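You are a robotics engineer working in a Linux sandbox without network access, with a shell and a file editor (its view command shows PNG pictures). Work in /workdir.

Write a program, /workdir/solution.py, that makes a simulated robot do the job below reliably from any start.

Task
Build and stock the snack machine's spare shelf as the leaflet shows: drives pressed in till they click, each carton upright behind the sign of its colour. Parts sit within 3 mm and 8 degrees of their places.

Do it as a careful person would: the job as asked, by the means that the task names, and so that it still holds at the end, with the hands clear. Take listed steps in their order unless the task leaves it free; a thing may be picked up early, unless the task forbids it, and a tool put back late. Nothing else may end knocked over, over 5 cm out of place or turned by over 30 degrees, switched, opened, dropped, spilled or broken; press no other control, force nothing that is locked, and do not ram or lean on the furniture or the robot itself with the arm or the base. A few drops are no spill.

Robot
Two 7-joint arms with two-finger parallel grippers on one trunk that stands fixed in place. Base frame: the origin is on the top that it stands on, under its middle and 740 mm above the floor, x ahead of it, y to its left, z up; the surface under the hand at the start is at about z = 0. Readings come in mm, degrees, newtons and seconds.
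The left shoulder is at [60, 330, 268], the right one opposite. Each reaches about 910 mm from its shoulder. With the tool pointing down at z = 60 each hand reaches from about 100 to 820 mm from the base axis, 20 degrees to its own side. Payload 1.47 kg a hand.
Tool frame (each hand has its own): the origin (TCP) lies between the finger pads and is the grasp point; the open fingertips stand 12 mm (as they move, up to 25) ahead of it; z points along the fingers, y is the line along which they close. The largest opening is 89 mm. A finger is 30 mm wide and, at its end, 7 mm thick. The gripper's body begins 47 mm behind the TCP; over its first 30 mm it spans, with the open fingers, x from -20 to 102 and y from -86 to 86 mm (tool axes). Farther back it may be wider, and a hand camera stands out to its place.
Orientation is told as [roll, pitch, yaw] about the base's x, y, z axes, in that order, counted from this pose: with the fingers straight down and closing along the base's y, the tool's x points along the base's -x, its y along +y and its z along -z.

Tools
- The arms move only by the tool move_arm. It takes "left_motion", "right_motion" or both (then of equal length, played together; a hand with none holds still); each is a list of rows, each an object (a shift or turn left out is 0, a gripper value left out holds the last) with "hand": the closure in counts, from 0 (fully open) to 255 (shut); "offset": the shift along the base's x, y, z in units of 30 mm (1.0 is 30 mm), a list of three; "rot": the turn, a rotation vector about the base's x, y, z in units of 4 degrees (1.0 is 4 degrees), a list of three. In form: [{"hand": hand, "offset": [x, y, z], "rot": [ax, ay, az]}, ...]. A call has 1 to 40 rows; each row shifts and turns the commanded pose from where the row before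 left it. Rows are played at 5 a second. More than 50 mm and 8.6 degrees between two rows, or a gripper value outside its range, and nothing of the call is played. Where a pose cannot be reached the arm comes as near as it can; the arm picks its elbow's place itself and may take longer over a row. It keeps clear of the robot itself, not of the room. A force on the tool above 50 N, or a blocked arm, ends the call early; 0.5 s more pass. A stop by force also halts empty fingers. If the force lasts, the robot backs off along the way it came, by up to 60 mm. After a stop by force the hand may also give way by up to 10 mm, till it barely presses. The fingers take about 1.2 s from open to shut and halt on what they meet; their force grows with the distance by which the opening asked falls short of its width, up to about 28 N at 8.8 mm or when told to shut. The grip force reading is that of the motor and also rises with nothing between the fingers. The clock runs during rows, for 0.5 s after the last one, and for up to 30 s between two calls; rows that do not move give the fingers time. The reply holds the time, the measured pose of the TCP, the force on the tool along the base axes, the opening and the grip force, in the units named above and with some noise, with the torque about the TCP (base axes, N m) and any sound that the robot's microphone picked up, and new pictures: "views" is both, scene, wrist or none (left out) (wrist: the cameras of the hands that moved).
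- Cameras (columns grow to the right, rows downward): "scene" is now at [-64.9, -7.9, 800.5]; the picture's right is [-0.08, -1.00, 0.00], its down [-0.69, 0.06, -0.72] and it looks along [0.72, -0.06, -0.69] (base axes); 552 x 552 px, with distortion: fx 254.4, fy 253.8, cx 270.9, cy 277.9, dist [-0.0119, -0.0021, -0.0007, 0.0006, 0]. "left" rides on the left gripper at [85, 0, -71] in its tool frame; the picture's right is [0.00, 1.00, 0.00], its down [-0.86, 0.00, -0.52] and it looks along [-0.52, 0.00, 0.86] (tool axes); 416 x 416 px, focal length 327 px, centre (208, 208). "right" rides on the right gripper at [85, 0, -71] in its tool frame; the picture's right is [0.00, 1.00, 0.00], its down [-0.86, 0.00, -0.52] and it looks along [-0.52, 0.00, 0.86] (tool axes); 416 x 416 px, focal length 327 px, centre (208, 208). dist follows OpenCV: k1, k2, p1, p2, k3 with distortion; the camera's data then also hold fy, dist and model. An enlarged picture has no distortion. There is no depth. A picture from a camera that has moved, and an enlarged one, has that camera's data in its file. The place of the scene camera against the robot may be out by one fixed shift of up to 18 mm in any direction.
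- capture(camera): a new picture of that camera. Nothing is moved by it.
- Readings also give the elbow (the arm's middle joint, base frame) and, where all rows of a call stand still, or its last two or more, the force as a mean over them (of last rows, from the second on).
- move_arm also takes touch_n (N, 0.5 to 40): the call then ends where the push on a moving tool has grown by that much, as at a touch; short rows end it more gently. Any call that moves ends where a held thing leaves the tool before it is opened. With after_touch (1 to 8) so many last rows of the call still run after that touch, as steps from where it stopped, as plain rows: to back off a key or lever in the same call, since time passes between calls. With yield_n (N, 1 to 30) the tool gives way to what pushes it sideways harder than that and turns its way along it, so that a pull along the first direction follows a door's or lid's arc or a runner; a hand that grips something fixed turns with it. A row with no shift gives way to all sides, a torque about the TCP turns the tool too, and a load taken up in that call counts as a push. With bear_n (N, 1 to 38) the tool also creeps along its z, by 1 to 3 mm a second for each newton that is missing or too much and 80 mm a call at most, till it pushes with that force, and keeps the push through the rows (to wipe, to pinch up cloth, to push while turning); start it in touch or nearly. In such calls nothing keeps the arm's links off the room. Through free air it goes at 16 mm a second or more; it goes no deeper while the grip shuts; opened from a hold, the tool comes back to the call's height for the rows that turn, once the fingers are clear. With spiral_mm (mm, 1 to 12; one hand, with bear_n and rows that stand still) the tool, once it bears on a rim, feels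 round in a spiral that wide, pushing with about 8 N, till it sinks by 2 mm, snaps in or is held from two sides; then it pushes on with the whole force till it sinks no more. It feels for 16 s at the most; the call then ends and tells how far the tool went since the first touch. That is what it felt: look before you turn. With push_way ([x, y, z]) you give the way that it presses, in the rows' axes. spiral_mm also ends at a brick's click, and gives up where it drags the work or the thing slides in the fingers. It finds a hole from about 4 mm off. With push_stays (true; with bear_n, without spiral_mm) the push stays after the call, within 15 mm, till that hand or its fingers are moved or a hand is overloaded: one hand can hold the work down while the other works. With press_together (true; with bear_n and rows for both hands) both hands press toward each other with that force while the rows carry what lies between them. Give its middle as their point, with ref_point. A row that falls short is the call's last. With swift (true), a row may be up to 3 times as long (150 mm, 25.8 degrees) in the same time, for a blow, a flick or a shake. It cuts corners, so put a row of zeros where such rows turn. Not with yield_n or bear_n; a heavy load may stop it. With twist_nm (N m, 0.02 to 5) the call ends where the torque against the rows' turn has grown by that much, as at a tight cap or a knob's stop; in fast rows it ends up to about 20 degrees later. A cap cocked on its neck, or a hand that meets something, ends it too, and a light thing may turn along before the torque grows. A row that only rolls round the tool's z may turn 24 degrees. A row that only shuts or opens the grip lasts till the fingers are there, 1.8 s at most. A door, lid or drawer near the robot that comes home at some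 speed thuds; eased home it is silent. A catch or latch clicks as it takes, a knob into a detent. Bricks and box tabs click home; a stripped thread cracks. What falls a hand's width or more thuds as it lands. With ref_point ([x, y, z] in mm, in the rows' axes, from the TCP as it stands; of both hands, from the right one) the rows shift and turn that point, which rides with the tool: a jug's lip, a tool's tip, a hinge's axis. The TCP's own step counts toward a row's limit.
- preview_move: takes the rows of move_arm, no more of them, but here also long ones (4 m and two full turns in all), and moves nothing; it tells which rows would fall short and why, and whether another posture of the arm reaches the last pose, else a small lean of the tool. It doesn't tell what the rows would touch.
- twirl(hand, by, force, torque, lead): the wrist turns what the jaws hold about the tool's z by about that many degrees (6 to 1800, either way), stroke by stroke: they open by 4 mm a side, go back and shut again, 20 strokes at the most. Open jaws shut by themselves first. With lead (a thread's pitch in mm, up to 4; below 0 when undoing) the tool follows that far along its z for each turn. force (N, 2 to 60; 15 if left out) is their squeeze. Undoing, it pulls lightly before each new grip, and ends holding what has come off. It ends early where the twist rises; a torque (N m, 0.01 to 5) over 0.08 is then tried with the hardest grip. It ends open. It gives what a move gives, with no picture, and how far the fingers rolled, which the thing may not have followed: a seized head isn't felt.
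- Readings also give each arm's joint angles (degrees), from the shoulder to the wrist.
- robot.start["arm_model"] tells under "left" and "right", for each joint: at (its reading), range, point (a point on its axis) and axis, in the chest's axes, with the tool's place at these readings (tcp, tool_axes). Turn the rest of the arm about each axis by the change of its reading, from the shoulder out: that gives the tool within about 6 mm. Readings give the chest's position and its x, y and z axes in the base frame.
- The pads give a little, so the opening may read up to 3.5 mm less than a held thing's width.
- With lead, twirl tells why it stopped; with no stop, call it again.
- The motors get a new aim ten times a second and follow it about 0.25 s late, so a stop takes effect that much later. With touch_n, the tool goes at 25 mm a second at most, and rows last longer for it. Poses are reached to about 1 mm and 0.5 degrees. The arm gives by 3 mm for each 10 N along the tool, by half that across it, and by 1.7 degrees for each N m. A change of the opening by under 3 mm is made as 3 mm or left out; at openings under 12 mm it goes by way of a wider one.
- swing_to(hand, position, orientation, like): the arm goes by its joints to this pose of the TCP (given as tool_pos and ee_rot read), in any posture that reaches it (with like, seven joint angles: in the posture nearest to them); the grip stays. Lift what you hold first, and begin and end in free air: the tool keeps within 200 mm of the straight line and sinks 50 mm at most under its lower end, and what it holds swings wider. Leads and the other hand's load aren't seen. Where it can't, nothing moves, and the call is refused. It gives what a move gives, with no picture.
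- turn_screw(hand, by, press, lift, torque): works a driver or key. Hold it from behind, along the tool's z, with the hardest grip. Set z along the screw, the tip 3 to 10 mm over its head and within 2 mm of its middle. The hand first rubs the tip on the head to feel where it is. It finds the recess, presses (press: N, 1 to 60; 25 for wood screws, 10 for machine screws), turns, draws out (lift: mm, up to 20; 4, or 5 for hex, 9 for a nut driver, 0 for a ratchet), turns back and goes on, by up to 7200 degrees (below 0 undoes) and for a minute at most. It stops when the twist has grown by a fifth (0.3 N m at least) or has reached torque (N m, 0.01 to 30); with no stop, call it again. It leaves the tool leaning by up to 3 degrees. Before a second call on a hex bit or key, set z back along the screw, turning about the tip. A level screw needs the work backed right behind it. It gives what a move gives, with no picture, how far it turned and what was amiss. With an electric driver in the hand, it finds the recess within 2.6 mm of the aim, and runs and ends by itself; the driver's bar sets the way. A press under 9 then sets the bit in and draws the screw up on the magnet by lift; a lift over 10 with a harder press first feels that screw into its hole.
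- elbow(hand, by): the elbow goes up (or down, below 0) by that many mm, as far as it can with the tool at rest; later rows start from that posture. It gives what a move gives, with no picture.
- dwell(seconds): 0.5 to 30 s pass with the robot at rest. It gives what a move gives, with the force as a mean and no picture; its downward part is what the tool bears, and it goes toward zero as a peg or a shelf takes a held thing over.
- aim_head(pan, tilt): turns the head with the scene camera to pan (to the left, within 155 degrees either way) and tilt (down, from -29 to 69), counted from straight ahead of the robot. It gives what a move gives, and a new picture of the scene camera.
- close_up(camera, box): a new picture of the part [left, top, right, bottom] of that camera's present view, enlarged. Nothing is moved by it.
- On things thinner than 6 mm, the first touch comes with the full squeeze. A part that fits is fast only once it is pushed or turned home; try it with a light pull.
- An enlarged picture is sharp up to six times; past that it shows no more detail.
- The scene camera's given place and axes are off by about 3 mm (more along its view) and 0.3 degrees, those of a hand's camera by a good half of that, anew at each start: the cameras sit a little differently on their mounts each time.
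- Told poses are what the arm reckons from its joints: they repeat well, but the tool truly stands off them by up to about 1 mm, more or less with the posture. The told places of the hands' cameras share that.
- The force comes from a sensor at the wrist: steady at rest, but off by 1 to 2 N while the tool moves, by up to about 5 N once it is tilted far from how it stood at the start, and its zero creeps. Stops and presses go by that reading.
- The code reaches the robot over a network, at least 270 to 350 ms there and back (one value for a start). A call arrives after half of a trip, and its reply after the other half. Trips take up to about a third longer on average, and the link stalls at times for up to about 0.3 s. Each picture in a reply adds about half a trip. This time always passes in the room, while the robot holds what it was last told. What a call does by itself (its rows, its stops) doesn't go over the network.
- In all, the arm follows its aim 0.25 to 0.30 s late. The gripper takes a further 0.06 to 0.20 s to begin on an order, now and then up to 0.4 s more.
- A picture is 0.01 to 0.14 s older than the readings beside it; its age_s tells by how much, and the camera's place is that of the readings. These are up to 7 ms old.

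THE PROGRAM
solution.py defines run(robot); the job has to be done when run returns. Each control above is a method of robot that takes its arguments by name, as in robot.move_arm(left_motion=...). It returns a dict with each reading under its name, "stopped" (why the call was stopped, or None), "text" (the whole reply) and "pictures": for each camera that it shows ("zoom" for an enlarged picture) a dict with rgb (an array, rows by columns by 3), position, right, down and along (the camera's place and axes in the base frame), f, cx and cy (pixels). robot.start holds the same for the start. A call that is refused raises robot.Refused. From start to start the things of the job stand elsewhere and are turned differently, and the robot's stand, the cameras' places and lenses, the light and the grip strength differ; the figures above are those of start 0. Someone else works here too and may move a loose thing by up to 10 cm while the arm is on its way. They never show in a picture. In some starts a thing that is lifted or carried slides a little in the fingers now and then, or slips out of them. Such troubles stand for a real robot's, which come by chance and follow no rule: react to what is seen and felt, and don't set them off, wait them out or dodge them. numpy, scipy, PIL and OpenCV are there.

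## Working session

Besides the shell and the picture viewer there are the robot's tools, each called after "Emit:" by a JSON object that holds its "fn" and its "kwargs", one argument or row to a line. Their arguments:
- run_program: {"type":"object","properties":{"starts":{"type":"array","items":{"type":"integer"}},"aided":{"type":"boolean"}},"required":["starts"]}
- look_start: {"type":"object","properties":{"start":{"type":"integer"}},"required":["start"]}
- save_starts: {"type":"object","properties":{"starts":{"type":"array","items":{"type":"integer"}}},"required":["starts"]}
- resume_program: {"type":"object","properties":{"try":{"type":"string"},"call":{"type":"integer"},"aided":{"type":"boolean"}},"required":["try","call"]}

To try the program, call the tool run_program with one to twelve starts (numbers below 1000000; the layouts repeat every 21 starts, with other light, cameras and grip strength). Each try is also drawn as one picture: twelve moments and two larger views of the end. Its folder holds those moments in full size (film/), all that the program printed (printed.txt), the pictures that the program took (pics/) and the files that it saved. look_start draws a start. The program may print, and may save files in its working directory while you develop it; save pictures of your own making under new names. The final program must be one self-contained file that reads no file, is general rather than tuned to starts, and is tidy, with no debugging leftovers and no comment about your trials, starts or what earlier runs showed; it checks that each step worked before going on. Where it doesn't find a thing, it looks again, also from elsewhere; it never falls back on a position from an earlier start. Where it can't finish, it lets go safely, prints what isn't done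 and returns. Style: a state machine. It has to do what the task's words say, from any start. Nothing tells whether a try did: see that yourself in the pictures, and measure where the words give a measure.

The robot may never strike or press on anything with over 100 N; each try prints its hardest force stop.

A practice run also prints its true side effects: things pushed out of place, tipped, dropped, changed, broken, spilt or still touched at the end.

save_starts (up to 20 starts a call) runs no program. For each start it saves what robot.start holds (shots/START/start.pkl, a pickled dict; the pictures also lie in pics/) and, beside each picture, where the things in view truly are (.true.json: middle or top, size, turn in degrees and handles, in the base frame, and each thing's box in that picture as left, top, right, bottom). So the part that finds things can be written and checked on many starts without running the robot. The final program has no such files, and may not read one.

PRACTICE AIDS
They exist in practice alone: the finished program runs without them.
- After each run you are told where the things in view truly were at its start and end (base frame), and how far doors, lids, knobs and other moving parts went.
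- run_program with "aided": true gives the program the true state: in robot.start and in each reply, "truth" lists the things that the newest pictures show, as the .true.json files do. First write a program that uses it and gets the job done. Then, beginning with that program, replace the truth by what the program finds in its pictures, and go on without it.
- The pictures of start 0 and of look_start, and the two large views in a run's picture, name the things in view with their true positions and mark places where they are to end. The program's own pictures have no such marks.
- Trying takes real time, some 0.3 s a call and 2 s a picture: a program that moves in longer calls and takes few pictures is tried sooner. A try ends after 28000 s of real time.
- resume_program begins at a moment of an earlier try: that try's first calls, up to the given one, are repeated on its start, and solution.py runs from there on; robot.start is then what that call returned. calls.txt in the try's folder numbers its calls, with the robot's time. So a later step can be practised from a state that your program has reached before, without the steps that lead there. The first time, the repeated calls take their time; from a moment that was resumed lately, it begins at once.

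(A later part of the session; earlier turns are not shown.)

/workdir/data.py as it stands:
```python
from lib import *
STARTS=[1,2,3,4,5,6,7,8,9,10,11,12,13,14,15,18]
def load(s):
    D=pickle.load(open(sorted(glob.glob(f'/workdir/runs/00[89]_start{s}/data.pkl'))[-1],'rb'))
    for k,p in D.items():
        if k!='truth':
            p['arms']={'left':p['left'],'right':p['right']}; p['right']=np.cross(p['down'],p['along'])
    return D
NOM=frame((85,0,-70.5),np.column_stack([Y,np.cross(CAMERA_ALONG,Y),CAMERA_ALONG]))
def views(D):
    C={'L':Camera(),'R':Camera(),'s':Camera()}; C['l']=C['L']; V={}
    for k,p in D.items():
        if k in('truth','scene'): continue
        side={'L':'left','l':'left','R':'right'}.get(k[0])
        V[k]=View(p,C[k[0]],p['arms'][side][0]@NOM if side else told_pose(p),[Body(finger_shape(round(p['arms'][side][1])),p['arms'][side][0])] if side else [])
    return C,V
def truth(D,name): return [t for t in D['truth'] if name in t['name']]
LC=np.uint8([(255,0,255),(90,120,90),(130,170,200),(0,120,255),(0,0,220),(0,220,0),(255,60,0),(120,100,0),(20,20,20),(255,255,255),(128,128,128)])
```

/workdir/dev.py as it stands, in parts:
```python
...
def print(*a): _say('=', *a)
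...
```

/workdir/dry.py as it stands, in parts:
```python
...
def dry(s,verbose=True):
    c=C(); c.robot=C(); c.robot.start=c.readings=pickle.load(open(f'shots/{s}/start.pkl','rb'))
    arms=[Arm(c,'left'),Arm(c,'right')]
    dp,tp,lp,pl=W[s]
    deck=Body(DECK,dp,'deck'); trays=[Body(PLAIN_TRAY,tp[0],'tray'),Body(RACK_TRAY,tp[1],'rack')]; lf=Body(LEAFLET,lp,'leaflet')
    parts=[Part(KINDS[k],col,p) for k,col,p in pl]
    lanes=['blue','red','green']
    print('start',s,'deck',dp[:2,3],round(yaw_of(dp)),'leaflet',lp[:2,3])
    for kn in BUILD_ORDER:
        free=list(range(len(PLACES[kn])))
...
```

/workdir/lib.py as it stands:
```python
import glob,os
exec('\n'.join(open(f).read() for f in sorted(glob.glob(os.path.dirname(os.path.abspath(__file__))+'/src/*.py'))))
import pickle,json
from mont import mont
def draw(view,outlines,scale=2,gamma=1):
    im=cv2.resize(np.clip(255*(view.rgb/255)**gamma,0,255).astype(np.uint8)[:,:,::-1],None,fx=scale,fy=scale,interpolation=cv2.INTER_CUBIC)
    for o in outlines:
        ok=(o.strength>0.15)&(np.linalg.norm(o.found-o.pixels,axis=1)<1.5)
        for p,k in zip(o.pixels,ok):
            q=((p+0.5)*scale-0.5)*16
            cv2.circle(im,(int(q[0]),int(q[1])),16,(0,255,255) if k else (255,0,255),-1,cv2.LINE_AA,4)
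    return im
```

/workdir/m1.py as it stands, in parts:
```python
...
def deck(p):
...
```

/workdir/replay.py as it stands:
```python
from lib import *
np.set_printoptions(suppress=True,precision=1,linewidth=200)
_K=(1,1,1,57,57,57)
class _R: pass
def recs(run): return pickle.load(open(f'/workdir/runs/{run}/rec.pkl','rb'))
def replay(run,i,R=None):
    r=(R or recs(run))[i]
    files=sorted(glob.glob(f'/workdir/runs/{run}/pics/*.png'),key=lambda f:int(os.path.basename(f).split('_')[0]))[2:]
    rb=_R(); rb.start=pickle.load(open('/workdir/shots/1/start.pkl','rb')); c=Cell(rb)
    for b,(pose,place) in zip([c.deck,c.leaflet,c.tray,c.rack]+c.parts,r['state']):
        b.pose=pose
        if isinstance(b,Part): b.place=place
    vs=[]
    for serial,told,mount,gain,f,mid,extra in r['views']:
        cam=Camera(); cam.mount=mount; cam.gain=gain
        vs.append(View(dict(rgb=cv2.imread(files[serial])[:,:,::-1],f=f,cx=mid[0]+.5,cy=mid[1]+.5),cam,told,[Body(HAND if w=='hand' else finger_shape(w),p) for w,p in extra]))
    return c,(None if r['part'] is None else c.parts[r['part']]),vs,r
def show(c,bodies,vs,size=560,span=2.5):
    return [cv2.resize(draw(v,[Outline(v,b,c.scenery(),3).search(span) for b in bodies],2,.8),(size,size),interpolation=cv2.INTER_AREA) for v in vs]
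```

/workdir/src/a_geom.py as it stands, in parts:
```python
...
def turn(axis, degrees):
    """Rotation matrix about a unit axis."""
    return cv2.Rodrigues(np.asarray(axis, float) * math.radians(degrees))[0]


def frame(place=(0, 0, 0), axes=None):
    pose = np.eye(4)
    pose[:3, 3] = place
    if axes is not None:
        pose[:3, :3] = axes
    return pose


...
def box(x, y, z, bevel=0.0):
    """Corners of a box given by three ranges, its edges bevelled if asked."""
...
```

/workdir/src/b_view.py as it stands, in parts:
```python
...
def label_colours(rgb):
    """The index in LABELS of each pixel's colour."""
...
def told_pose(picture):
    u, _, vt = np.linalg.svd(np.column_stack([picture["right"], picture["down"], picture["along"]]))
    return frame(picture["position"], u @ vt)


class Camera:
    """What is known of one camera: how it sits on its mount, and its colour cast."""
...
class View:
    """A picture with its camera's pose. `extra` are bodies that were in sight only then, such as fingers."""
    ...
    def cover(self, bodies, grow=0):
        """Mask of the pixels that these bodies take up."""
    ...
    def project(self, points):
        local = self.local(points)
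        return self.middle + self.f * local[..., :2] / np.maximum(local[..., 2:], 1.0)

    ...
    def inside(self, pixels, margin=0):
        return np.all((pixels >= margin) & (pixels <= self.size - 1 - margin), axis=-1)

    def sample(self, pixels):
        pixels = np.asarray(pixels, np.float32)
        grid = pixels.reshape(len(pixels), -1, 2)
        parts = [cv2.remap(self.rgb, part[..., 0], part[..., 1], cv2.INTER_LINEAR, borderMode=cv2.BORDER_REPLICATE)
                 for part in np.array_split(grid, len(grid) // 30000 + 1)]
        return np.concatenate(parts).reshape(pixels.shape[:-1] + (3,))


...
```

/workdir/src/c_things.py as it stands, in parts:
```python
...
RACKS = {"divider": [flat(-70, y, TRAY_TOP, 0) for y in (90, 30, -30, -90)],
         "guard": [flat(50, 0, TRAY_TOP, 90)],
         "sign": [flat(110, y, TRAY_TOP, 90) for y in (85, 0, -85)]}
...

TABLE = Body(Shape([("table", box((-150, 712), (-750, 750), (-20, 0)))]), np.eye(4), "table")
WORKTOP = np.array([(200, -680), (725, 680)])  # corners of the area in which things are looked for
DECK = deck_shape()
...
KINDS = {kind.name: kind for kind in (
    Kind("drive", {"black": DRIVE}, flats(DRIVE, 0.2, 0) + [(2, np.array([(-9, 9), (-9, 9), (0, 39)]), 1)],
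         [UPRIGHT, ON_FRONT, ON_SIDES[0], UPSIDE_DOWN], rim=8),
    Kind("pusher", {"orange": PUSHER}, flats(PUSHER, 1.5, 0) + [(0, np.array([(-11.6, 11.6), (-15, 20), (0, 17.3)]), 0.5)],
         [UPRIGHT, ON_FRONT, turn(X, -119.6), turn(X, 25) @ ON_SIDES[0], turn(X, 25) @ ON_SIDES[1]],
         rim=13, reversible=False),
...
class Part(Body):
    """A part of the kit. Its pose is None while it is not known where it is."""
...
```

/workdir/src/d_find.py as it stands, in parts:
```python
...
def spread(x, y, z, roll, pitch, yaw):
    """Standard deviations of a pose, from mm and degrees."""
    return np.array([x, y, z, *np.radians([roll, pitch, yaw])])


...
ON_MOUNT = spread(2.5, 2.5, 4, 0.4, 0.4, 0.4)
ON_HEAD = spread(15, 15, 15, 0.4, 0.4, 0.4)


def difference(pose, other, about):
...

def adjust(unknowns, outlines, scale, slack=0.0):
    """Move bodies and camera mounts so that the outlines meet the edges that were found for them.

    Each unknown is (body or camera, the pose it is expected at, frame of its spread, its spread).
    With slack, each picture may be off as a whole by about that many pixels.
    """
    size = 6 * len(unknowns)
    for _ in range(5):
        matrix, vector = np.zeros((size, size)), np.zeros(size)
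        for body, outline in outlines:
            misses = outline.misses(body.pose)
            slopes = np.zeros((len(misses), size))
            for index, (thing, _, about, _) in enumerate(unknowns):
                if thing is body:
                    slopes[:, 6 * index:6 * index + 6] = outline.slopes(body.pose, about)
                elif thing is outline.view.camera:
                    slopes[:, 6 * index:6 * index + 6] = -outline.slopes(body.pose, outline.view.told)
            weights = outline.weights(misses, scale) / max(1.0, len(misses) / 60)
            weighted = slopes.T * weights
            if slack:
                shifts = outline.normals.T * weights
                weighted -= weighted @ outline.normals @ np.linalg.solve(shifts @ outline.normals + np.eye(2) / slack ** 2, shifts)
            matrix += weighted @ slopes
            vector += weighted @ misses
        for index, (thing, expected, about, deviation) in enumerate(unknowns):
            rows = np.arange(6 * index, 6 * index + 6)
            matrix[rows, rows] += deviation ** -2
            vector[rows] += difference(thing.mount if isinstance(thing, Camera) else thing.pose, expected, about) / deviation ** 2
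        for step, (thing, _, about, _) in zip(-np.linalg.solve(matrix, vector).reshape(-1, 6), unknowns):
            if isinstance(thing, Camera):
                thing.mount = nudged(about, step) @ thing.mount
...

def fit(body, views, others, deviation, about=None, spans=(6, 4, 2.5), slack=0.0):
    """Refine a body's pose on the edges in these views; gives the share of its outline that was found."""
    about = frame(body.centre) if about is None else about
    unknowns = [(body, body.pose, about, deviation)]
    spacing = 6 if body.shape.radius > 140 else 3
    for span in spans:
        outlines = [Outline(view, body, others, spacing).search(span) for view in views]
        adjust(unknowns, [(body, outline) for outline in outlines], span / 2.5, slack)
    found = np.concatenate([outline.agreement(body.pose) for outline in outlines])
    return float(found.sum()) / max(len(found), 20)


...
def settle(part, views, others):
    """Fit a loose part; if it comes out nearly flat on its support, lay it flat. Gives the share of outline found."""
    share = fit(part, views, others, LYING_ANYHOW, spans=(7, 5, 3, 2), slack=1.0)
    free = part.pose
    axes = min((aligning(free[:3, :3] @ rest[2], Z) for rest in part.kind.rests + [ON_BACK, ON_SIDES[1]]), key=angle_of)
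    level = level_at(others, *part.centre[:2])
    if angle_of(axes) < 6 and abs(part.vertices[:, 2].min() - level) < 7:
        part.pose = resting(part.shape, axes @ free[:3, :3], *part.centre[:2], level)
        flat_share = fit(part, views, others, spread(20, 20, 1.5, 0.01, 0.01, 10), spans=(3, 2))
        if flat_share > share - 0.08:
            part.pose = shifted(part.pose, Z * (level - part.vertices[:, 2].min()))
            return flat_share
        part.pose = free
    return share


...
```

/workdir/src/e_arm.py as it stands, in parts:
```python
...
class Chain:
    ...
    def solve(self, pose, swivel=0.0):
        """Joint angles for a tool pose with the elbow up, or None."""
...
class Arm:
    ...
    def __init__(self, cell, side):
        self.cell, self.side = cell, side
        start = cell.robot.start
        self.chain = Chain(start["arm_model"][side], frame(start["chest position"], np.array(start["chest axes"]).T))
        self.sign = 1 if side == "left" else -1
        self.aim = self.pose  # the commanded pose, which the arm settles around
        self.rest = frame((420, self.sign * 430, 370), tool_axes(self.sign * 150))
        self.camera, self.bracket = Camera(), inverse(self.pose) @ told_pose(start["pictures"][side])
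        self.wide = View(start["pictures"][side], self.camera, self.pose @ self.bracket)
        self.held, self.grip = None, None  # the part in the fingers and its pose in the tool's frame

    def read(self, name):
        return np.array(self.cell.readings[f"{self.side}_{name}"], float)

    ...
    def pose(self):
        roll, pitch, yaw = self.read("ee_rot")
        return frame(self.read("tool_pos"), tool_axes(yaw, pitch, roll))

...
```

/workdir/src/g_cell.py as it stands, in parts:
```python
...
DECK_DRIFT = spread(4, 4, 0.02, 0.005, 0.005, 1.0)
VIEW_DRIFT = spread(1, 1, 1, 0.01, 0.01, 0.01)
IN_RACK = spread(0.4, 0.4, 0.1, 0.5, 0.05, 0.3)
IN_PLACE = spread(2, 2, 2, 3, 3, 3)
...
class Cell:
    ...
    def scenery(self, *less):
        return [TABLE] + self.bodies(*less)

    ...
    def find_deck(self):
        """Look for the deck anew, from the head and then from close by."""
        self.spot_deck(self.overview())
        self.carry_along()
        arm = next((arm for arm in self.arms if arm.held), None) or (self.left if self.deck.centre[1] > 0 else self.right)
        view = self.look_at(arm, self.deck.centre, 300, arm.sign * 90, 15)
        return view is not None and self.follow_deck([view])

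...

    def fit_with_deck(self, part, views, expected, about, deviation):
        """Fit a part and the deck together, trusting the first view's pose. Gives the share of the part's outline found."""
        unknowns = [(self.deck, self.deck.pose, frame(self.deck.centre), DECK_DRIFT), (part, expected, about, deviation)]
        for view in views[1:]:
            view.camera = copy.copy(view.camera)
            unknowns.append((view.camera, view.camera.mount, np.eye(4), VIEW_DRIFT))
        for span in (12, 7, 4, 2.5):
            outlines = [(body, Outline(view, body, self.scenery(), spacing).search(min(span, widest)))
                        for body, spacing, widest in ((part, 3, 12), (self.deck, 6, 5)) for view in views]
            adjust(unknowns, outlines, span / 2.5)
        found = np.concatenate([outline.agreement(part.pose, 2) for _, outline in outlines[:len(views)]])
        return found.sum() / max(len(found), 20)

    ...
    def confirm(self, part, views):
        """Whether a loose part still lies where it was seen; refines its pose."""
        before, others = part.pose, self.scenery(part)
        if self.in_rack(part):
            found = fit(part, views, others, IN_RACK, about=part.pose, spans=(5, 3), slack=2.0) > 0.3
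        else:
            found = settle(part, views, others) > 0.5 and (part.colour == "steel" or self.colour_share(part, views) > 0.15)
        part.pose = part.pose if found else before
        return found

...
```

```bash
cd /workdir && grep -nE "GRASP >|CARRY_OVER >|  ! |CHOOSE > APP" runs/012_start3/log.txt | cut -c1-190 | head -40; grep -B1 -A1 "held thing" runs/012_start3/log.txt | grep SHORT | cut -c1-120; grep -E "GRASP >|CHOOSE > APP" runs/012_start5/log.txt | head -14| cut -c1-150
```

```text
18:[88 #31] CHOOSE > APPROACH drive [590.1 234.7  27.5] left to place [ 412.6 -128.7    6.6] cost 1.0 w30 open 46/42 tilt 0/0 tcp [ 0.   0.  38.4] cpu 5
21:[113 #37] GRASP > CARRY_OVER width 30.0 F [ 0.7 -0.1  0.3] grip 28.4 cpu 0
22:[123 #39] CARRY_OVER > ALIGN width 30.0 F [ 0.2  0.  -1. ] grip 27.7 cpu 0
30:[140 #48]   ! move_arm None | snap
38:[145 #52] CHOOSE > APPROACH drive [590.  149.4  27.5] right to place [ 496.9 -114.5    6.6] cost 1.7 w30 open 46/42 tilt 10/10 tcp [-4.2  0.  40.7] cpu 6
41:[173 #59] GRASP > CARRY_OVER width 30.0 F [0.3 0.3 0.2] grip 28.6 cpu 0
42:[178 #61] CARRY_OVER > ALIGN width 30.0 F [ 0.1  0.3 -0.8] grip 27.8 cpu 0
57:[214 #83] CARRY_OVER > ALIGN width 29.2 F [-0.3  0.4 -1.6] grip 28.0 cpu 0
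106:[315 #147]   ! move_arm None | thud, thud
126:[388 #171] CHOOSE > APPROACH drive [590.5 321.   26.6] left to place [ 495.2 -113.8    6.6] cost 2.0 w44 open 60/56 tilt 11/10 tcp [ 0.   3.9 39.1] cpu 6
129:[411 #177] GRASP > CARRY_OVER width 44.0 F [0.3 0.2 0.7] grip 27.5 cpu 0
130:[417 #179] CARRY_OVER > ALIGN width 44.0 F [ 0.1  0.5 -0.5] grip 26.6 cpu 0
138:[434 #188]   ! move_arm None | snap
146:[440 #192] CHOOSE > APPROACH drive [255.7 368.   18.8] left to place [ 580.8 -101.1    6.6] cost 3.4 w44 open 60/56 tilt 18/10 tcp [ 0.  -3.9 39.1] cpu 4
163:[510 #214] CHOOSE > APPROACH drive [ 507.7 -387.4   24.6] right to stage [ 510.5 -190.    15. ] cost 13.5 w39 open 55/51 tilt 0/10 tcp [ 3.5 19.8 19.5] cpu 13
166:[540 #220] GRASP > CARRY_OVER width 38.9 F [-0.2  0.2 -0.3] grip 27.2 cpu 0
167:[545 #222] CARRY_OVER > ALIGN width 38.9 F [ 0.   0.4 -0.7] grip 27.8 cpu 0
176:[565 #234] CHOOSE > APPROACH drive [ 530.5 -190.    15. ] right to stage [ 560. -190.    0.] cost 6.5 w44 open 60/56 tilt 40/50 tcp [ 0.  19.5 33.3] cpu 5
179:[585 #240] GRASP > CARRY_OVER width 44.0 F [-0.2  0.5  0.1] grip 27.3 cpu 0
180:[594 #242] CARRY_OVER > ALIGN width 44.0 F [-0.6  0.6 -1.1] grip 27.2 cpu 0
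195:[627 #258] CHOOSE > APPROACH drive [ 559.9 -189.1   19.5] right to place [ 580.6 -100.5    6.6] cost 0.4 w30 open 46/42 tilt 0/0 tcp [ 0.   0.  38.4] cpu 0
198:[642 #264] GRASP > CARRY_OVER width 30.0 F [-0.2  0.1  0.4] grip 27.8 cpu 0
199:[651 #266]   ! move_arm stopped in row 30 (right hand): the held thing left the tool; the commanded pose is now the measured one | thud
201:[651 #266] CARRY_OVER > LOST width 0.0 F [-0.4  0.2 -0.3] grip 19.3 cpu 0
207:[661 #271] CHOOSE > APPROACH drive [592.7 -94.2  27.8] right to stage [ 560. -190.    0.] cost 7.1 w44 open 60/56 tilt 35/50 tcp [ 0.  19.5 33.3] cpu 3
210:[679 #277] GRASP > CARRY_OVER width 44.0 F [-0.6  0.8  0. ] grip 27.0 cpu 0
211:[685 #279] CARRY_OVER > ALIGN width 44.0 F [-0.8  0.7 -0.6] grip 27.1 cpu 0
220:[705 #291] CHOOSE > APPROACH drive [ 560.5 -190.9   19.5] right to place [580.3 -99.6   6.6] cost 0.4 w30 open 46/42 tilt 0/0 tcp [ 0.   0.  38.4] cpu 0
223:[720 #297] GRASP > CARRY_OVER width 30.0 F [-0.6 -0.1  0.2] grip 27.9 cpu 0
224:[724 #299] CARRY_OVER > ALIGN width 30.0 F [-0.2  0.  -0.7] grip 27.2 cpu 0
232:[742 #308]   ! move_arm None | snap
240:[747 #312] CHOOSE > APPROACH pusher [521.8 335.1  39.1] left to place [401.9 -61.8   6.6] cost 0.6 w5 open 21/17 tilt 0/0 tcp [  0.  -17.6  72.5] cpu 1
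243:[764 #319] GRASP > CARRY_OVER width 4.9 F [0.3 0.7 0.2] grip 26.8 cpu 0
244:[769 #321] CARRY_OVER > ALIGN width 4.9 F [ 0.1  0.8 -0.3] grip 26.4 cpu 0
257:[790 #333] CHOOSE > APPROACH pusher [504.3 234.4  39.1] left to place [486.5 -49.1   6.6] cost 0.7 w5 open 21/17 tilt 0/0 tcp [  0.  -17.6  72.5] cpu 0
260:[803 #339] GRASP > CARRY_OVER width 4.9 F [ 0.1  0.8 -0.2] grip 26.1 cpu 0
261:[809 #341] CARRY_OVER > ALIGN width 4.9 F [ 0.1  0.7 -0.1] grip 25.6 cpu 0
274:[829 #353] CHOOSE > APPROACH pusher [665.9 175.   35. ] left to place [570.1 -35.4   6.6] cost 1.7 w5 open 21/17 tilt 11/0 tcp [  0.  -17.6  72.5] cpu 0
277:[843 #359] GRASP > CARRY_OVER width 4.9 F [-0.1  0.1 -0.1] grip 26.5 cpu 0
278:[850 #361] CARRY_OVER > ALIGN width 4.9 F [ 0.1  0.5 -0.4] grip 26.9 cpu 0
[651 #266]   SHORT right [-0.2 -3.8  0.1  0.1  0.  -8.2] [  12.8   22.7   12.4   99.4   -5.5   58.5 -154.1] [-0.4  0.2 -
[91 #31] CHOOSE > APPROACH drive [728.3 239.4  15. ] left to stage [610.2  66.9  15. ] cost 10.2 w39 open 55/51 tilt 0/0 tcp [ 0.  12.7 19.5] cpu 349
[134 #38] CHOOSE > APPROACH drive [589.5 234.2  27.5] left to place [ 430.9 -161.5    6.6] cost 0.4 w30 open 46/42 tilt 0/0 tcp [ 0.   0.  38.4] cpu 1
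[150 #44] GRASP > CARRY_OVER width 29.9 F [-0.5  0.3  0.2] grip 27.4 cpu 0
[181 #59] CHOOSE > APPROACH drive [589.7 319.2  27.5] left to place [425.5 -76.7   6.6] cost 0.4 w30 open 46/42 tilt 0/0 tcp [ 0.   0.  38.4] cpu 0
[198 #65] GRASP > CARRY_OVER width 29.9 F [-0.6  0.3  0.2] grip 28.0 cpu 0
[234 #85] CHOOSE > APPROACH drive [589.2 149.1  27.5] left to place [419.7   8.5   6.6] cost 0.6 w44 open 60/56 tilt 0/0 tcp [ 0.   0.  37.2] cpu 0
[254 #91] GRASP > CARRY_OVER width 44.0 F [-0.3  0.4 -0.2] grip 27.1 cpu 0
[281 #106] CHOOSE > APPROACH pusher [464.8 312.3  37.1] left to place [491.6 -72.1   6.6] cost 0.6 w5 open 21/17 tilt 3/0 tcp [  0.  -17.6  72.5] cpu 
[299 #112] GRASP > CARRY_OVER width 4.8 F [ 0.   0.6 -0.7] grip 26.2 cpu 0
[324 #126] CHOOSE > APPROACH pusher [504.3 234.6  39.1] left to place [ 497.1 -156.9    6.6] cost 0.6 w5 open 21/17 tilt 0/0 tcp [  0.  -17.6  72.5] c
[337 #132] GRASP > CARRY_OVER width 4.8 F [-0.2  0.5 -0.4] grip 26.1 cpu 0
[362 #146] CHOOSE > APPROACH pusher [663.4 163.7  32.2] left to place [485.8  13.2   6.6] cost 0.8 w5 open 21/17 tilt 16/0 tcp [  0.  -17.6  72.5] cpu
[376 #152] GRASP > CARRY_OVER width 4.8 F [-0.1  0.8 -0.6] grip 26.1 cpu 0
[494 #204] CHOOSE > APPROACH divider [ 420.  -465.2   32. ] right to place [467.6  54.6   6.6] cost 0.3 w3 open 19/15 tilt 0/0 tcp [ 0.   0.  45.1] cp
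```

```bash
cd /workdir && cat > t1.py <<'E'
from replay import *
c,p,vs,r=replay('012_start11',107)
print(len(vs),r['name'],r['call'])
ims=show(c,[p],vs,520)
c,p,vs,r=replay('012_start2',91)
ims+=show(c,[p],vs,520)
print(len(ims))
ims+= [np.zeros_like(ims[0])]*(6-len(ims))
cv2.imwrite('v/a.png',np.vstack([np.hstack(ims[:3]),np.hstack(ims[3:6])]))
E
python t1.py; ls runs/012_start7/pics | head -24 | tr '\n' ' '
```

```text
2 confirm 364
5
000_left.json 000_left.png 000_right.json 000_right.png 000_scene.json 000_scene.png 004_scene.json 004_scene.png 005_zoom.json 005_zoom.png 006_zoom.json 006_zoom.png 007_zoom.json 007_zoom.png 010_right.json 010_right.png 012_right.json 012_right.png 015_right.json 015_right.png 019_left.json 019_left.png 022_left.json 022_left.png 
```

View /workdir/v/a.png

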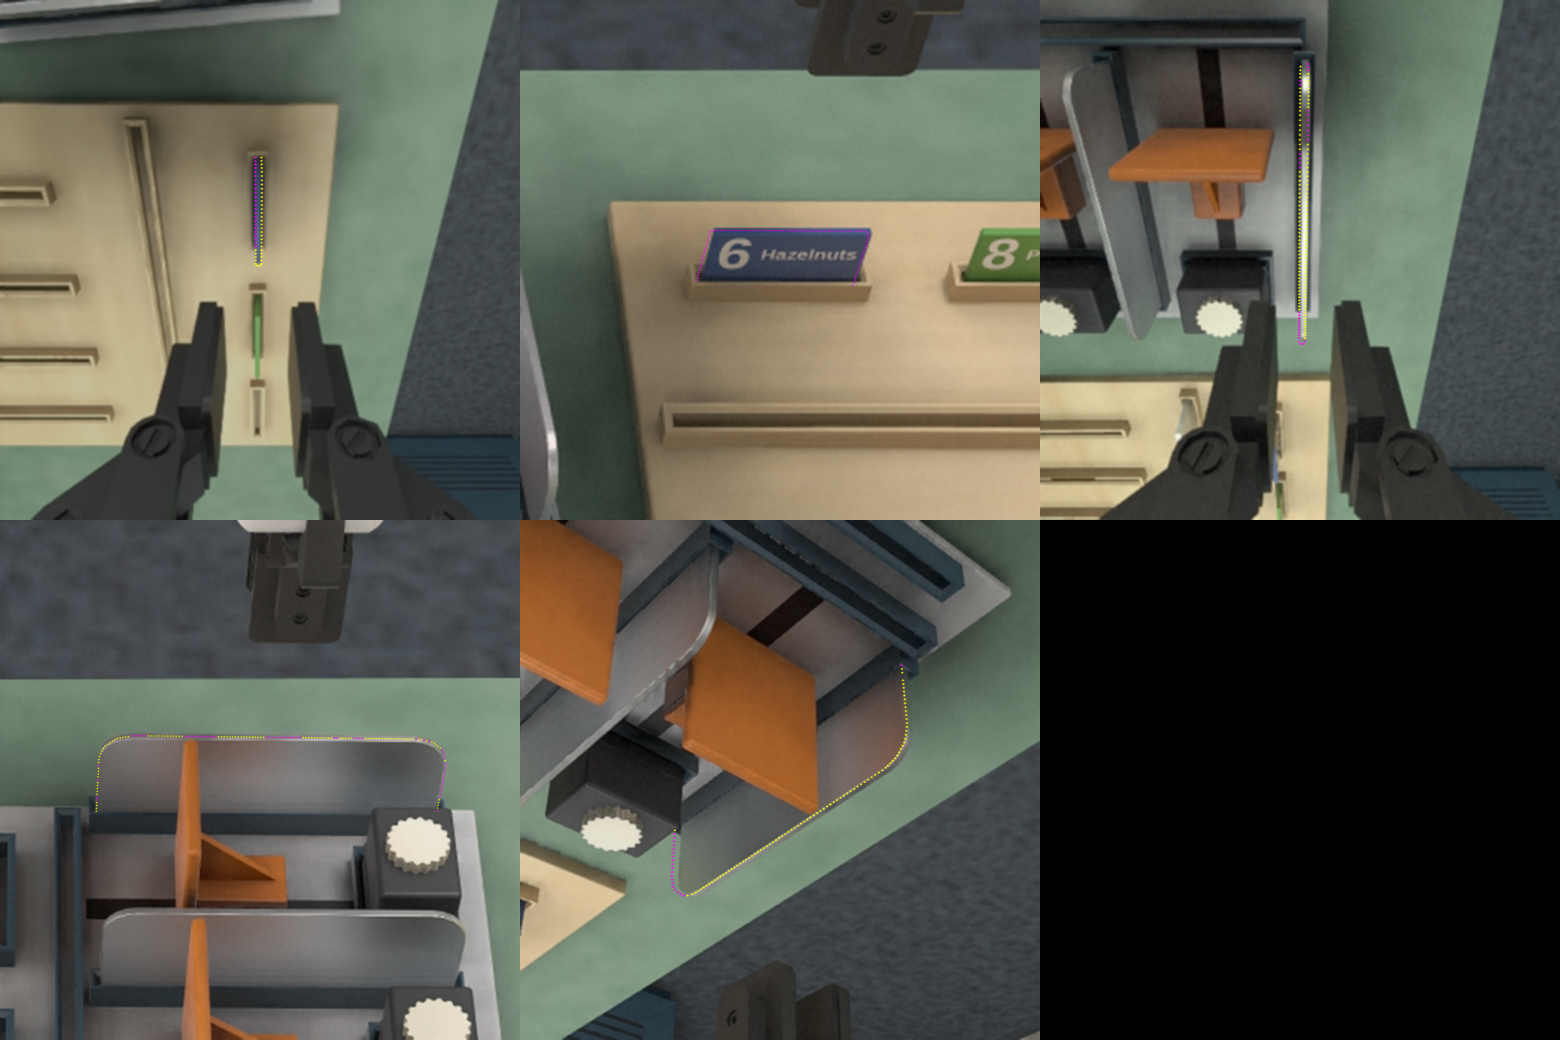

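```bash
cd /workdir && sed -n '95,112p' runs/012_start3/log.txt | cut -c1-200; grep -E "cpu [0-9]{2,}" runs/012_start*/log.txt | cut -c1-60,140-220 | awk '{print $1,$3,$5,$NF}' | tr '\n' ';'
```

```text
[278 #130]   touch right at [587.5 149.4  70. ] short [-3.6 -2.4 17.6] F [ 0.2 -0.3  0.3] T [-0.01, 0.09, 0.01]
[280 #131] INSERT > ALIGN off seat [ 0.2 -0.5 20.4] F [ 0.1  0.3 -0.9] cpu 0
[282 #133]    sight_load r37 0.37 n2 grip [ 4.  -0.1 11.7  0.  -6.3 -0.1] deck [485.1 -50.4] -171.02 | err [ 0.7 -0.3  5.7] tilt 9 yaw 91.0
[286 #137] ALIGN > LOST  cpu 0
[286 #137] = drive slipped out of the fingers
[289 #138] LOST > CHOOSE  cpu 0
[289 #138] CHOOSE > SEARCH  cpu 0
[303 #143]    confirm r39 drive True 0.91 [590.7 320.8  26.1] moved [  0.6   0.3  -1.5 -10.9  -1.2   0.3] | none near
[303 #143]    confirm r40 pusher True 0.96 [666.5 175.5  33.8] moved [ 0.   0.2 -0.2 -0.3 -0.1  0. ] | err [ 0.6 -0.4 -0.1] tilt 11 yaw -11.0
[303 #143]    confirm r41 pusher True 0.98 [504.2 235.3  39.1] moved [-0.   1.4 -1.8  0.   0.   1.3] | err [0.4 0.8 0.1] tilt 0 yaw 90.0
[303 #143]    refresh r38 found  | missing drive
[315 #147]   ! move_arm None | thud, thud
[321 #150]    confirm r43 divider True 1.0 [ 419.1 -284.5   32. ] moved [-0. -0.  0.  0. -0. -0.] | err [-0.9  0.5 -0. ] tilt 0 yaw 90.0
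[321 #150]    refresh r42 found  | missing drive
[333 #154]    refresh r44 found  | missing drive
[346 #158]    refresh r45 found  | missing drive
[359 #162]    refresh r46 found  | missing drive
[378 #167]    confirm r48 drive True 0.94 [590.3 319.7  27.5] moved [-0.3 -1.3  0.5 10.9  1.2 -0.4] | none near
runs/012_start11/log.txt:[98 COUNT_PARTS CHOOSE cpu;runs/012_start11/log.txt:[189 CHOOSE APPROACH 22;runs/012_start11/log.txt:[1357 REVIEW FINISH 11;runs/012_start2/log.txt:[89 COUNT_PARTS CHOOSE 1;runs/012_start2/log.txt:[312 CHOOSE APPROACH 11;runs/012_start2/log.txt:[1075 REVIEW CHOOSE 10;runs/012_start2/log.txt:[1122 SEARCH CHOOSE 10;runs/012_start3/log.txt:[88 COUNT_PARTS CHOOSE 1;runs/012_start3/log.txt:[388 SEARCH CHOOSE 25;runs/012_start3/log.txt:[510 SEARCH CHOOSE 13;runs/012_start3/log.txt:[510 CHOOSE APPROACH 13;runs/012_start5/log.txt:[91 COUNT_PARTS CHOOSE 1;runs/012_start5/log.txt:[91 CHOOSE APPROACH 349;runs/012_start7/log.txt:[95 COUNT_PARTS CHOOSE 2;
```

```bash
cd /workdir && cat > t1.py <<'E'
from replay import *
R=recs('012_start7')
ims=[]
for i,r in enumerate(R):
    if r['name']=='follow_deck' and len(r['views'])==2:
        c,p,vs,r=replay('012_start7',i,R); ims+=show(c,[],vs,416)
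c,p,vs,r=replay('012_start7',0,R); ims+=show(c,[],vs,416)
cv2.imwrite('v/a.png',np.hstack(ims[-4:]))
# table edge
for s in sorted(os.listdir('shots'),key=int)[:21]:
    st=pickle.load(open(f'shots/{s}/start.pkl','rb')); pic=st['pictures']['scene']; v=View(pic,Camera(),told_pose(pic))
    out=[]
    for y in (-620,620):
        xs=np.arange(600,850); col=label_colours(v.sample(v.project(np.stack([xs,0*xs+y,0*xs],1))[None]))[0]==1
        out.append(int(xs[col].max()) if col.any() else 0)
    print(s,out,end='; ')
E
python t1.py; sed -n '42,56p' runs/012_start3/log.txt | cut -c1-200
```

```text
0 [723, 0]; 1 [0, 0]; 2 [719, 0]; 3 [704, 0]; 4 [716, 0]; 5 [716, 0]; 6 [0, 731]; 7 [0, 679]; 8 [0, 0]; 9 [715, 0]; 10 [0, 0]; 11 [729, 0]; 12 [0, 0]; 13 [716, 0]; 14 [718, 0]; 15 [0, 724]; 16 [713, 0]; 17 [698, 0]; 18 [706, 0]; 19 [691, 0]; [178 #61] CARRY_OVER > ALIGN width 30.0 F [ 0.1  0.3 -0.8] grip 27.8 cpu 0
[179 #63]    follow_deck r18 True 0.97 [486.  -50.7] -170.69
[179 #63]    sight_load r19 0.92 n2 grip [-0.1  0.1  2.2 -0.   0.1  0. ] deck [486.  -50.7] -170.71 | err [-0.3 -0.2 -1.2] tilt 0 yaw -171.0
[187 #65]   touch right at [ 500.9 -112.9   67.6] short [-0.   0.4  2.2] F [-0.1  0.2  0.7] T [-0.08, 0.01, 0.01]
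[189 #68]    follow_deck r20 True 0.95 [486.3 -50.8] -170.70
[189 #68]    sight_load r21 0.26 n2 grip [-0.  -0.1  5.3  0.1 -2.   0.6] deck [486.3 -50.9] -170.69 | err [ 1.6 -0.9 13.4] tilt 0 yaw -170.0
[194 #70]   touch right at [ 501.8 -113.    73.7] short [0.3 0.5 5.1] F [-0.2  0.1  0.5] T [-0.01, -0.01, 0.01]
[196 #73]    follow_deck r22 True 0.96 [486.2 -50.6] -170.71
[196 #73]    sight_load r23 0.26 n2 grip [ 0.6 -0.1  5.3  0.1 -2.6  0.5] deck [486.2 -50.7] -170.70 | err [ 2.  -1.  13.8] tilt 2 yaw -170.0
[201 #75]   touch right at [ 500.8 -113.5   73.4] short [ 0.  -0.   4.8] F [-0.6  0.2  0.6] T [-0.05, 0.01, 0.01]
[203 #78]    follow_deck r24 True 0.97 [486.2 -50.8] -170.72
[203 #78]    sight_load r25 0.27 n2 grip [ 0.6 -0.2  5.5  0.1 -2.7  0.6] deck [486.2 -50.9] -170.70 | err [ 1.4 -0.6 12.9] tilt 2 yaw -170.0
[207 #80]   touch right at [ 500.1 -113.6   72.9] short [-0.6  0.1  4.1] F [-0.6  0.3 -0.3] T [-0.11, 0.07, 0.0]
[208 #81] ALIGN > PUT_BACK  cpu 3
[208 #81] PUT_BACK > CARRY_OVER  cpu 0
```

View /workdir/v/a.png

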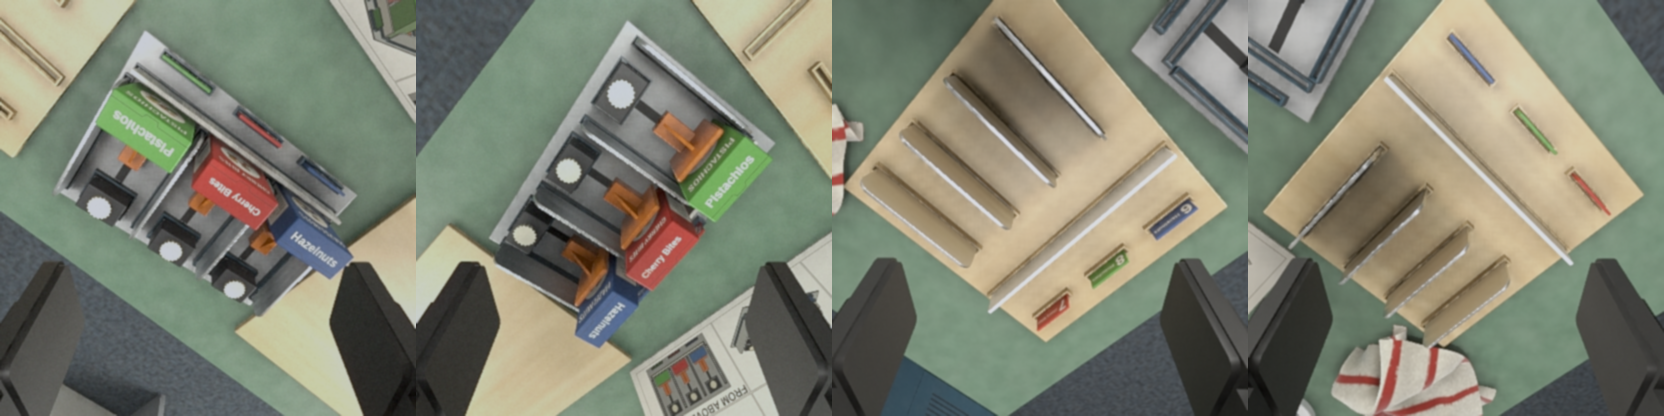

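```bash
cd /workdir && cat > t1.py <<'E'
from replay import *
for s in (2,3,5,7,11,14):
    R=recs(f'012_start{s}'); out=[]
    for i in [i for i,r in enumerate(R) if r['name']=='refresh'][:2]:
        c,p,vs,r=replay(f'012_start{s}',i,R)
        for v in vs:
            for y in (-400,-250,150,300):
                xs=np.arange(660,780); px=v.project(np.stack([xs,0*xs+y,0*xs],1))
                if not v.inside(px).all() or v.cover(v.extra)[px[:,1].astype(int),px[:,0].astype(int)].any(): continue
                col=label_colours(v.sample(px[None]))[0]==1
                out.append((y,int(xs[col].max()) if col.any() else 0))
    print(s,out)
E
python t1.py; for s in 2 3 5 7 11 14; do echo -n "$s: "; grep -E "sight_load|GRASP >" runs/012_start$s/log.txt | sed -E 's/.*GRASP >.*/|/; s/.*sight_load r[0-9]+ ([0-9.]+) n. grip \[ *(\S+) +(\S+) +(\S+) .*/\4/' | tr '\n' ' '; echo; done; cat dry.py
```

```text
2 []
3 []
5 []
7 [(-400, 709)]
11 [(-400, 710), (-250, 710)]
14 []
2: | -0.3 0. | 1.4 1. | -0.2 -0.6 -0.5 | 4.7 5.6 | -0.2 -0.4 | 0.5 0.5 | -2. -1.9 | 0.6 -0.3 | -0.6 0.1 | -0.1 5.8 6.6 | 2.7 2.9 | 2.6 4.8 | -0.3 -0.4 | 0.4 1.3 | 0.7 1.3 | -0.1 1.1 | 0.2 -0.3 | 1.2 1.3 | 4.8 4.5 | 
3: | 4.2 4.2 | 2.2 5.3 5.3 5.5 8.8 9.1 9.7 9.8 9.7 9.9 10. 10. 9.9 10. 10. 11.7 | -0.4 0.4 | 0.3 -0.4 | 0.7 0.9 | | -0.3 0.3 | 1.2 0.8 | 0.9 1.4 | 0.5 0.6 | 2.1 3. | -0.4 0.6 | -0.4 2.5 | -0.7 -0.3 | | | | | | | | | 3.4 3.4 | 0.2 0.5 | 0.5 0.7 | 0.7 1.2 | 1.1 1.1 | 0.5 0.4 | 2.3 2.1 
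5: | 0.3 0.6 | 1.5 0.9 1.1 | 2.3 2.5 | 4.4 4.1 | 1.2 1.3 | | 0.8 2.1 | -0.2 -0.8 | 2.3 0.9 | -1.3 2.7 2.7 | 0.2 0.5 | 0.3 0.7 | 0.9 0.6 | 0.8 0.7 | 0.3 0. 
7: | 0.8 0.1 | 1.3 1.3 | 2.8 0.5 0.1 | 1.3 1.3 | 1.7 1.6 | -1.8 -2.1 | 1.4 1.3 | 1.3 1.9 | -0.4 1.6 | 0.1 1.8 | 1.2 2. | 0.5 0.8 | 0.3 0.3 0.4 | 0.6 0.6 | 1.3 0.8 | 1.6 1.5 | 0. -0.3 | -0.7 -0.7 
11: | 0.4 0.2 | -1.8 -1.7 | 1.5 1.3 | 0.4 0.4 | 0.8 1.1 | 1.5 1.6 | -1.7 -1.9 | 1.4 1.3 | -0.2 1.6 | -1. 1.8 | 1. 0.6 | 0.4 1.5 | 0.9 1.6 | -0.3 0.3 | 1.1 0.7 | 0.2 -0.2 | -1. -0.9 | -2. -2. | 0.7 0.5 
14: | 1.1 0.9 | 0.9 1. | 1.6 2. | 0.1 0.4 | 0.9 0.9 | 0.7 0.8 | -2.6 -2.6 | 0.7 2.1 | 0.3 0.4 | 1.5 3.8 | 0.6 1.6 | 0.5 0.3 | 1.3 1.6 | 1.3 1.4 | 1.3 1.2 
from data import *
import time,sys
np.set_printoptions(suppress=True,precision=1,linewidth=170)
W=pickle.load(open('worlds.pkl','rb'))
class C: pass
def dry(s,verbose=True):
    c=C(); c.robot=C(); c.robot.start=c.readings=pickle.load(open(f'shots/{s}/start.pkl','rb'))
    arms=[Arm(c,'left'),Arm(c,'right')]
    dp,tp,lp,pl=W[s]
    deck=Body(DECK,dp,'deck'); trays=[Body(PLAIN_TRAY,tp[0],'tray'),Body(RACK_TRAY,tp[1],'rack')]; lf=Body(LEAFLET,lp,'leaflet')
    parts=[Part(KINDS[k],col,p) for k,col,p in pl]
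    lanes=['blue','red','green']
    print('start',s,'deck',dp[:2,3],round(yaw_of(dp)),'leaflet',lp[:2,3])
    for kn in BUILD_ORDER:
        free=list(range(len(PLACES[kn])))
        while any(p.kind.name==kn and p.place is None for p in parts):
            t0=time.time(); best=None
            for carries,p in [(n,p) for n in (1,3) for p in parts if p.kind.name==kn and p.place is None]:
                idx=[lanes.index(p.colour)] if kn in('sign','carton') else free
                goals=[dp@PLACES[kn][i]@f for i in idx for f in p.kind.flips]
                spots=sorted(itertools.product(range(350,661,30),range(-520,581,30)),key=lambda q:math.dist(q,p.centre[:2])+math.dist(q,dp[:2,3]))
                pl_=Planner(p,arms,[deck,lf]+trays+[q for q in parts if q is not p],lf,goals,spots)
                t=pl_.plan(p.pose,carries)
                if t and (not best or t.cost<best[1].cost): best=(p,t,goals,idx)
                if best and best[1].cost<4: break
            if not best: print('  NO PLAN',kn); 
            if not best: 
                for p in parts:
                    if p.kind.name==kn and p.place is None: p.place=1
                break
            p,t,goals,idx=best
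            if verbose or t.cost>5: print('  %-13s %s up%s -> %s %s cost %.1f w%d open %d/%d tilt %.0f/%.0f  tcp%s t %.1f'%(p.name,p.centre,(p.pose[2,:3]).round(1),'goal' if t.final else t.target[:3,3],t.arm.side,t.cost,t.hold.width,t.take_opening,t.leave_opening,tilt_of(p.pose@t.hold.tool),tilt_of(t.target@t.hold.tool),t.hold.tool[:3,3],time.time()-t0))
            p.pose=t.target
            if t.final:
                k=[i for i,g in enumerate(goals) if g is t.target][0]//len(p.kind.flips); p.place=idx[k]
                if idx is free: free.pop(k)
if __name__=='__main__':
    for s in sys.argv[2:]: dry(int(s),sys.argv[1]=='v')
```

```bash
cd /workdir && cp -r src src_v1 && python - <<'E'
import re
def sub(f,a,b,n=1):
    s=open('src/'+f).read(); assert s.count(a)>=1,(f,a); open('src/'+f,'w').write(s.replace(a,b) if n==0 else s.replace(a,b,n))
sub('c_things.py','box((-150, 712)','box((-150, 702)'); sub('c_things.py','(725, 680)','(705, 680)')
sub('d_find.py','''def adjust(unknowns, outlines, scale, slack=0.0):''','def adjust(unknowns, outlines, scale):')
sub('d_find.py','''    With slack, each picture may be off as a whole by about that many pixels.
''','')
sub('d_find.py','''            if slack:
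                shifts = outline.normals.T * weights
                weighted -= weighted @ outline.normals @ np.linalg.solve(shifts @ outline.normals + np.eye(2) / slack ** 2, shifts)
''','')
sub('d_find.py','''def fit(body, views, others, deviation, about=None, spans=(6, 4, 2.5), slack=0.0):
    """Refine a body's pose on the edges in these views; gives the share of its outline that was found."""
    about = frame(body.centre) if about is None else about
    unknowns = [(body, body.pose, about, deviation)]
''','''def drifting(views):
    """Copies of views that may each be a little off, and the unknowns for that."""
    views = [copy.copy(view) for view in views]
    for view in views:
        view.camera = copy.copy(view.camera)
    return views, [(view.camera, view.camera.mount, np.eye(4), VIEW_DRIFT) for view in views]


def fit(body, views, others, deviation, about=None, spans=(6, 4, 2.5), drift=False):
    """Refine a body's pose on the edges in these views; gives the share of its outline that was found."""
    views, unknowns = drifting(views) if drift else (views, [])
    unknowns.append((body, body.pose, frame(body.centre) if about is None else about, deviation))
''')
sub('d_find.py','span / 2.5, slack)','span / 2.5)')
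sub('d_find.py','slack=1.0)','drift=True)')
sub('d_find.py','spread(20, 20, 1.5, 0.01, 0.01, 10), spans=(3, 2))','spread(20, 20, 0.5, 0.01, 0.01, 10), spans=(3, 2), drift=True)')
sub('d_find.py','ON_HEAD = spread(15, 15, 15, 0.4, 0.4, 0.4)\n','ON_HEAD = spread(15, 15, 15, 0.4, 0.4, 0.4)\nVIEW_DRIFT = spread(0.8, 0.8, 0.8, 0.01, 0.01, 0.01)\n')
sub('g_cell.py','VIEW_DRIFT = spread(1, 1, 1, 0.01, 0.01, 0.01)\n','')
sub('g_cell.py','slack=2.0)','drift=True)')
sub('g_cell.py','''        unknowns = [(self.deck, self.deck.pose, frame(self.deck.centre), DECK_DRIFT), (part, expected, about, deviation)]
        for view in views[1:]:
            view.camera = copy.copy(view.camera)
            unknowns.append((view.camera, view.camera.mount, np.eye(4), VIEW_DRIFT))
        for span in (12, 7, 4, 2.5):
''','''        others, unknowns = drifting(views[1:])
        views, part.pose = views[:1] + others, expected
        unknowns += [(self.deck, self.deck.pose, frame(self.deck.centre), DECK_DRIFT), (part, expected, about, deviation)]
        for span in spans:
''')
sub('g_cell.py','expected, about, deviation):','expected, about, deviation, spans):')
sub('g_cell.py','min(span, widest)','min(span, widest)')
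E
cat > t1.py <<'E'
from replay import *
import time
def down(v,k):
    v=copy.copy(v); v.rgb=cv2.resize(v.rgb,None,fx=k,fy=k,interpolation=cv2.INTER_AREA); v.f*=k; v.middle=(v.middle+.5)*k-.5; v.size=np.array(v.rgb.shape[1::-1]); v._labels=None; return v
res=collections.defaultdict(list)
for s in (2,3,5,7,11,14):
    run=f'012_start{s}'; R=recs(run); log=open(f'runs/{run}/log.txt').read()
    for i,r in enumerate(R):
        if r['name']!='refresh' : continue
        c,p,vs,r=replay(run,i,R)
        placed=sum(q.place is not None for q in c.parts if q.kind.name=='divider')
        if not all(v.inside(v.project(c.rack.centre),100) for v in vs): continue
        for name in RACKS:
          for slot in RACKS[name]:
            slot=c.rack.pose@slot
            t=[t for t in r['truth'] if name in t['name'] and np.linalg.norm(t['centre'][:2]-slot[:2,3])<15]
            col=next((k for k in KINDS[name].shapes if t and k in t[0]['name']),next(iter(KINDS[name].shapes)))
            q=Part(KINDS[name],col,slot)
            others=[b for b in c.scenery() if not(isinstance(b,Part) and np.linalg.norm(b.pose[:3,3]-slot[:3,3])<15)]
            sh=[]
            for lean in (0,14,-14):
                q.pose=slot@frame((0,0,0),np.eye(3))@frame((0,0,5),turn(X,lean))@frame((0,0,-5))
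                sh.append(fit(q,vs,others,spread(.6,.6,.1,4 if lean else .5,.05,.5),about=q.pose,spans=(5,3,2),drift=True))
            res[name,bool(t),t[0].get('tilt') if t else 0].append((round(sh[0],2),round(max(sh[1:]),2)))
for k,v in sorted(res.items(),key=str): print(k,len(v),sorted(v)[:10] if k[1] else (sorted(v)[-6:],sorted(x[1] for x in v)[-6:]))
E
python t1.py
```

```text
('divider', False, 0) 61 ([(0.46, 0.44), (0.46, 0.45), (0.46, 0.8), (0.47, 0.81), (0.52, 0.51), (0.55, 0.44)], [0.63, 0.65, 0.66, 0.68, 0.8, 0.81])
('divider', True, 0) 37 [(0.86, 0.19), (0.87, 0.16), (0.88, 0.12), (0.89, 0.19), (0.89, 0.22), (0.89, 0.76), (0.89, 0.76), (0.9, 0.24), (0.9, 0.73), (0.9, 0.9)]
('divider', True, 13) 14 [(0.07, 0.87), (0.07, 0.91), (0.07, 0.94), (0.08, 0.86), (0.08, 0.91), (0.09, 0.86), (0.09, 0.94), (0.09, 0.94), (0.11, 0.97), (0.16, 0.91)]
('guard', False, 0) 7 ([(0.02, 0.43), (0.03, 0.42), (0.04, 0.43), (0.22, 0.03), (0.23, 0.03), (0.46, 0.08)], [0.03, 0.08, 0.42, 0.42, 0.43, 0.43])
('guard', True, 0) 20 [(0.97, 0.96), (0.97, 0.96), (0.97, 0.99), (0.98, 0.99), (0.99, 0.98), (0.99, 0.98), (0.99, 0.99), (0.99, 1.0), (1.0, 0.99), (1.0, 0.99)]
('guard', True, 2) 1 [(0.97, 0.49)]
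('sign', False, 0) 8 ([(0.0, 0.26), (0.0, 0.41), (0.02, 0.34), (0.04, 0.0), (0.04, 0.21), (0.04, 0.35)], [0.05, 0.21, 0.26, 0.34, 0.35, 0.41])
('sign', True, 0) 76 [(0.0, 0.0), (0.0, 0.0), (0.0, 0.0), (0.0, 0.0), (0.0, 0.0), (0.0, 0.0), (0.0, 0.0), (0.0, 0.0), (0.2, 0.15), (0.25, 0.15)]
```

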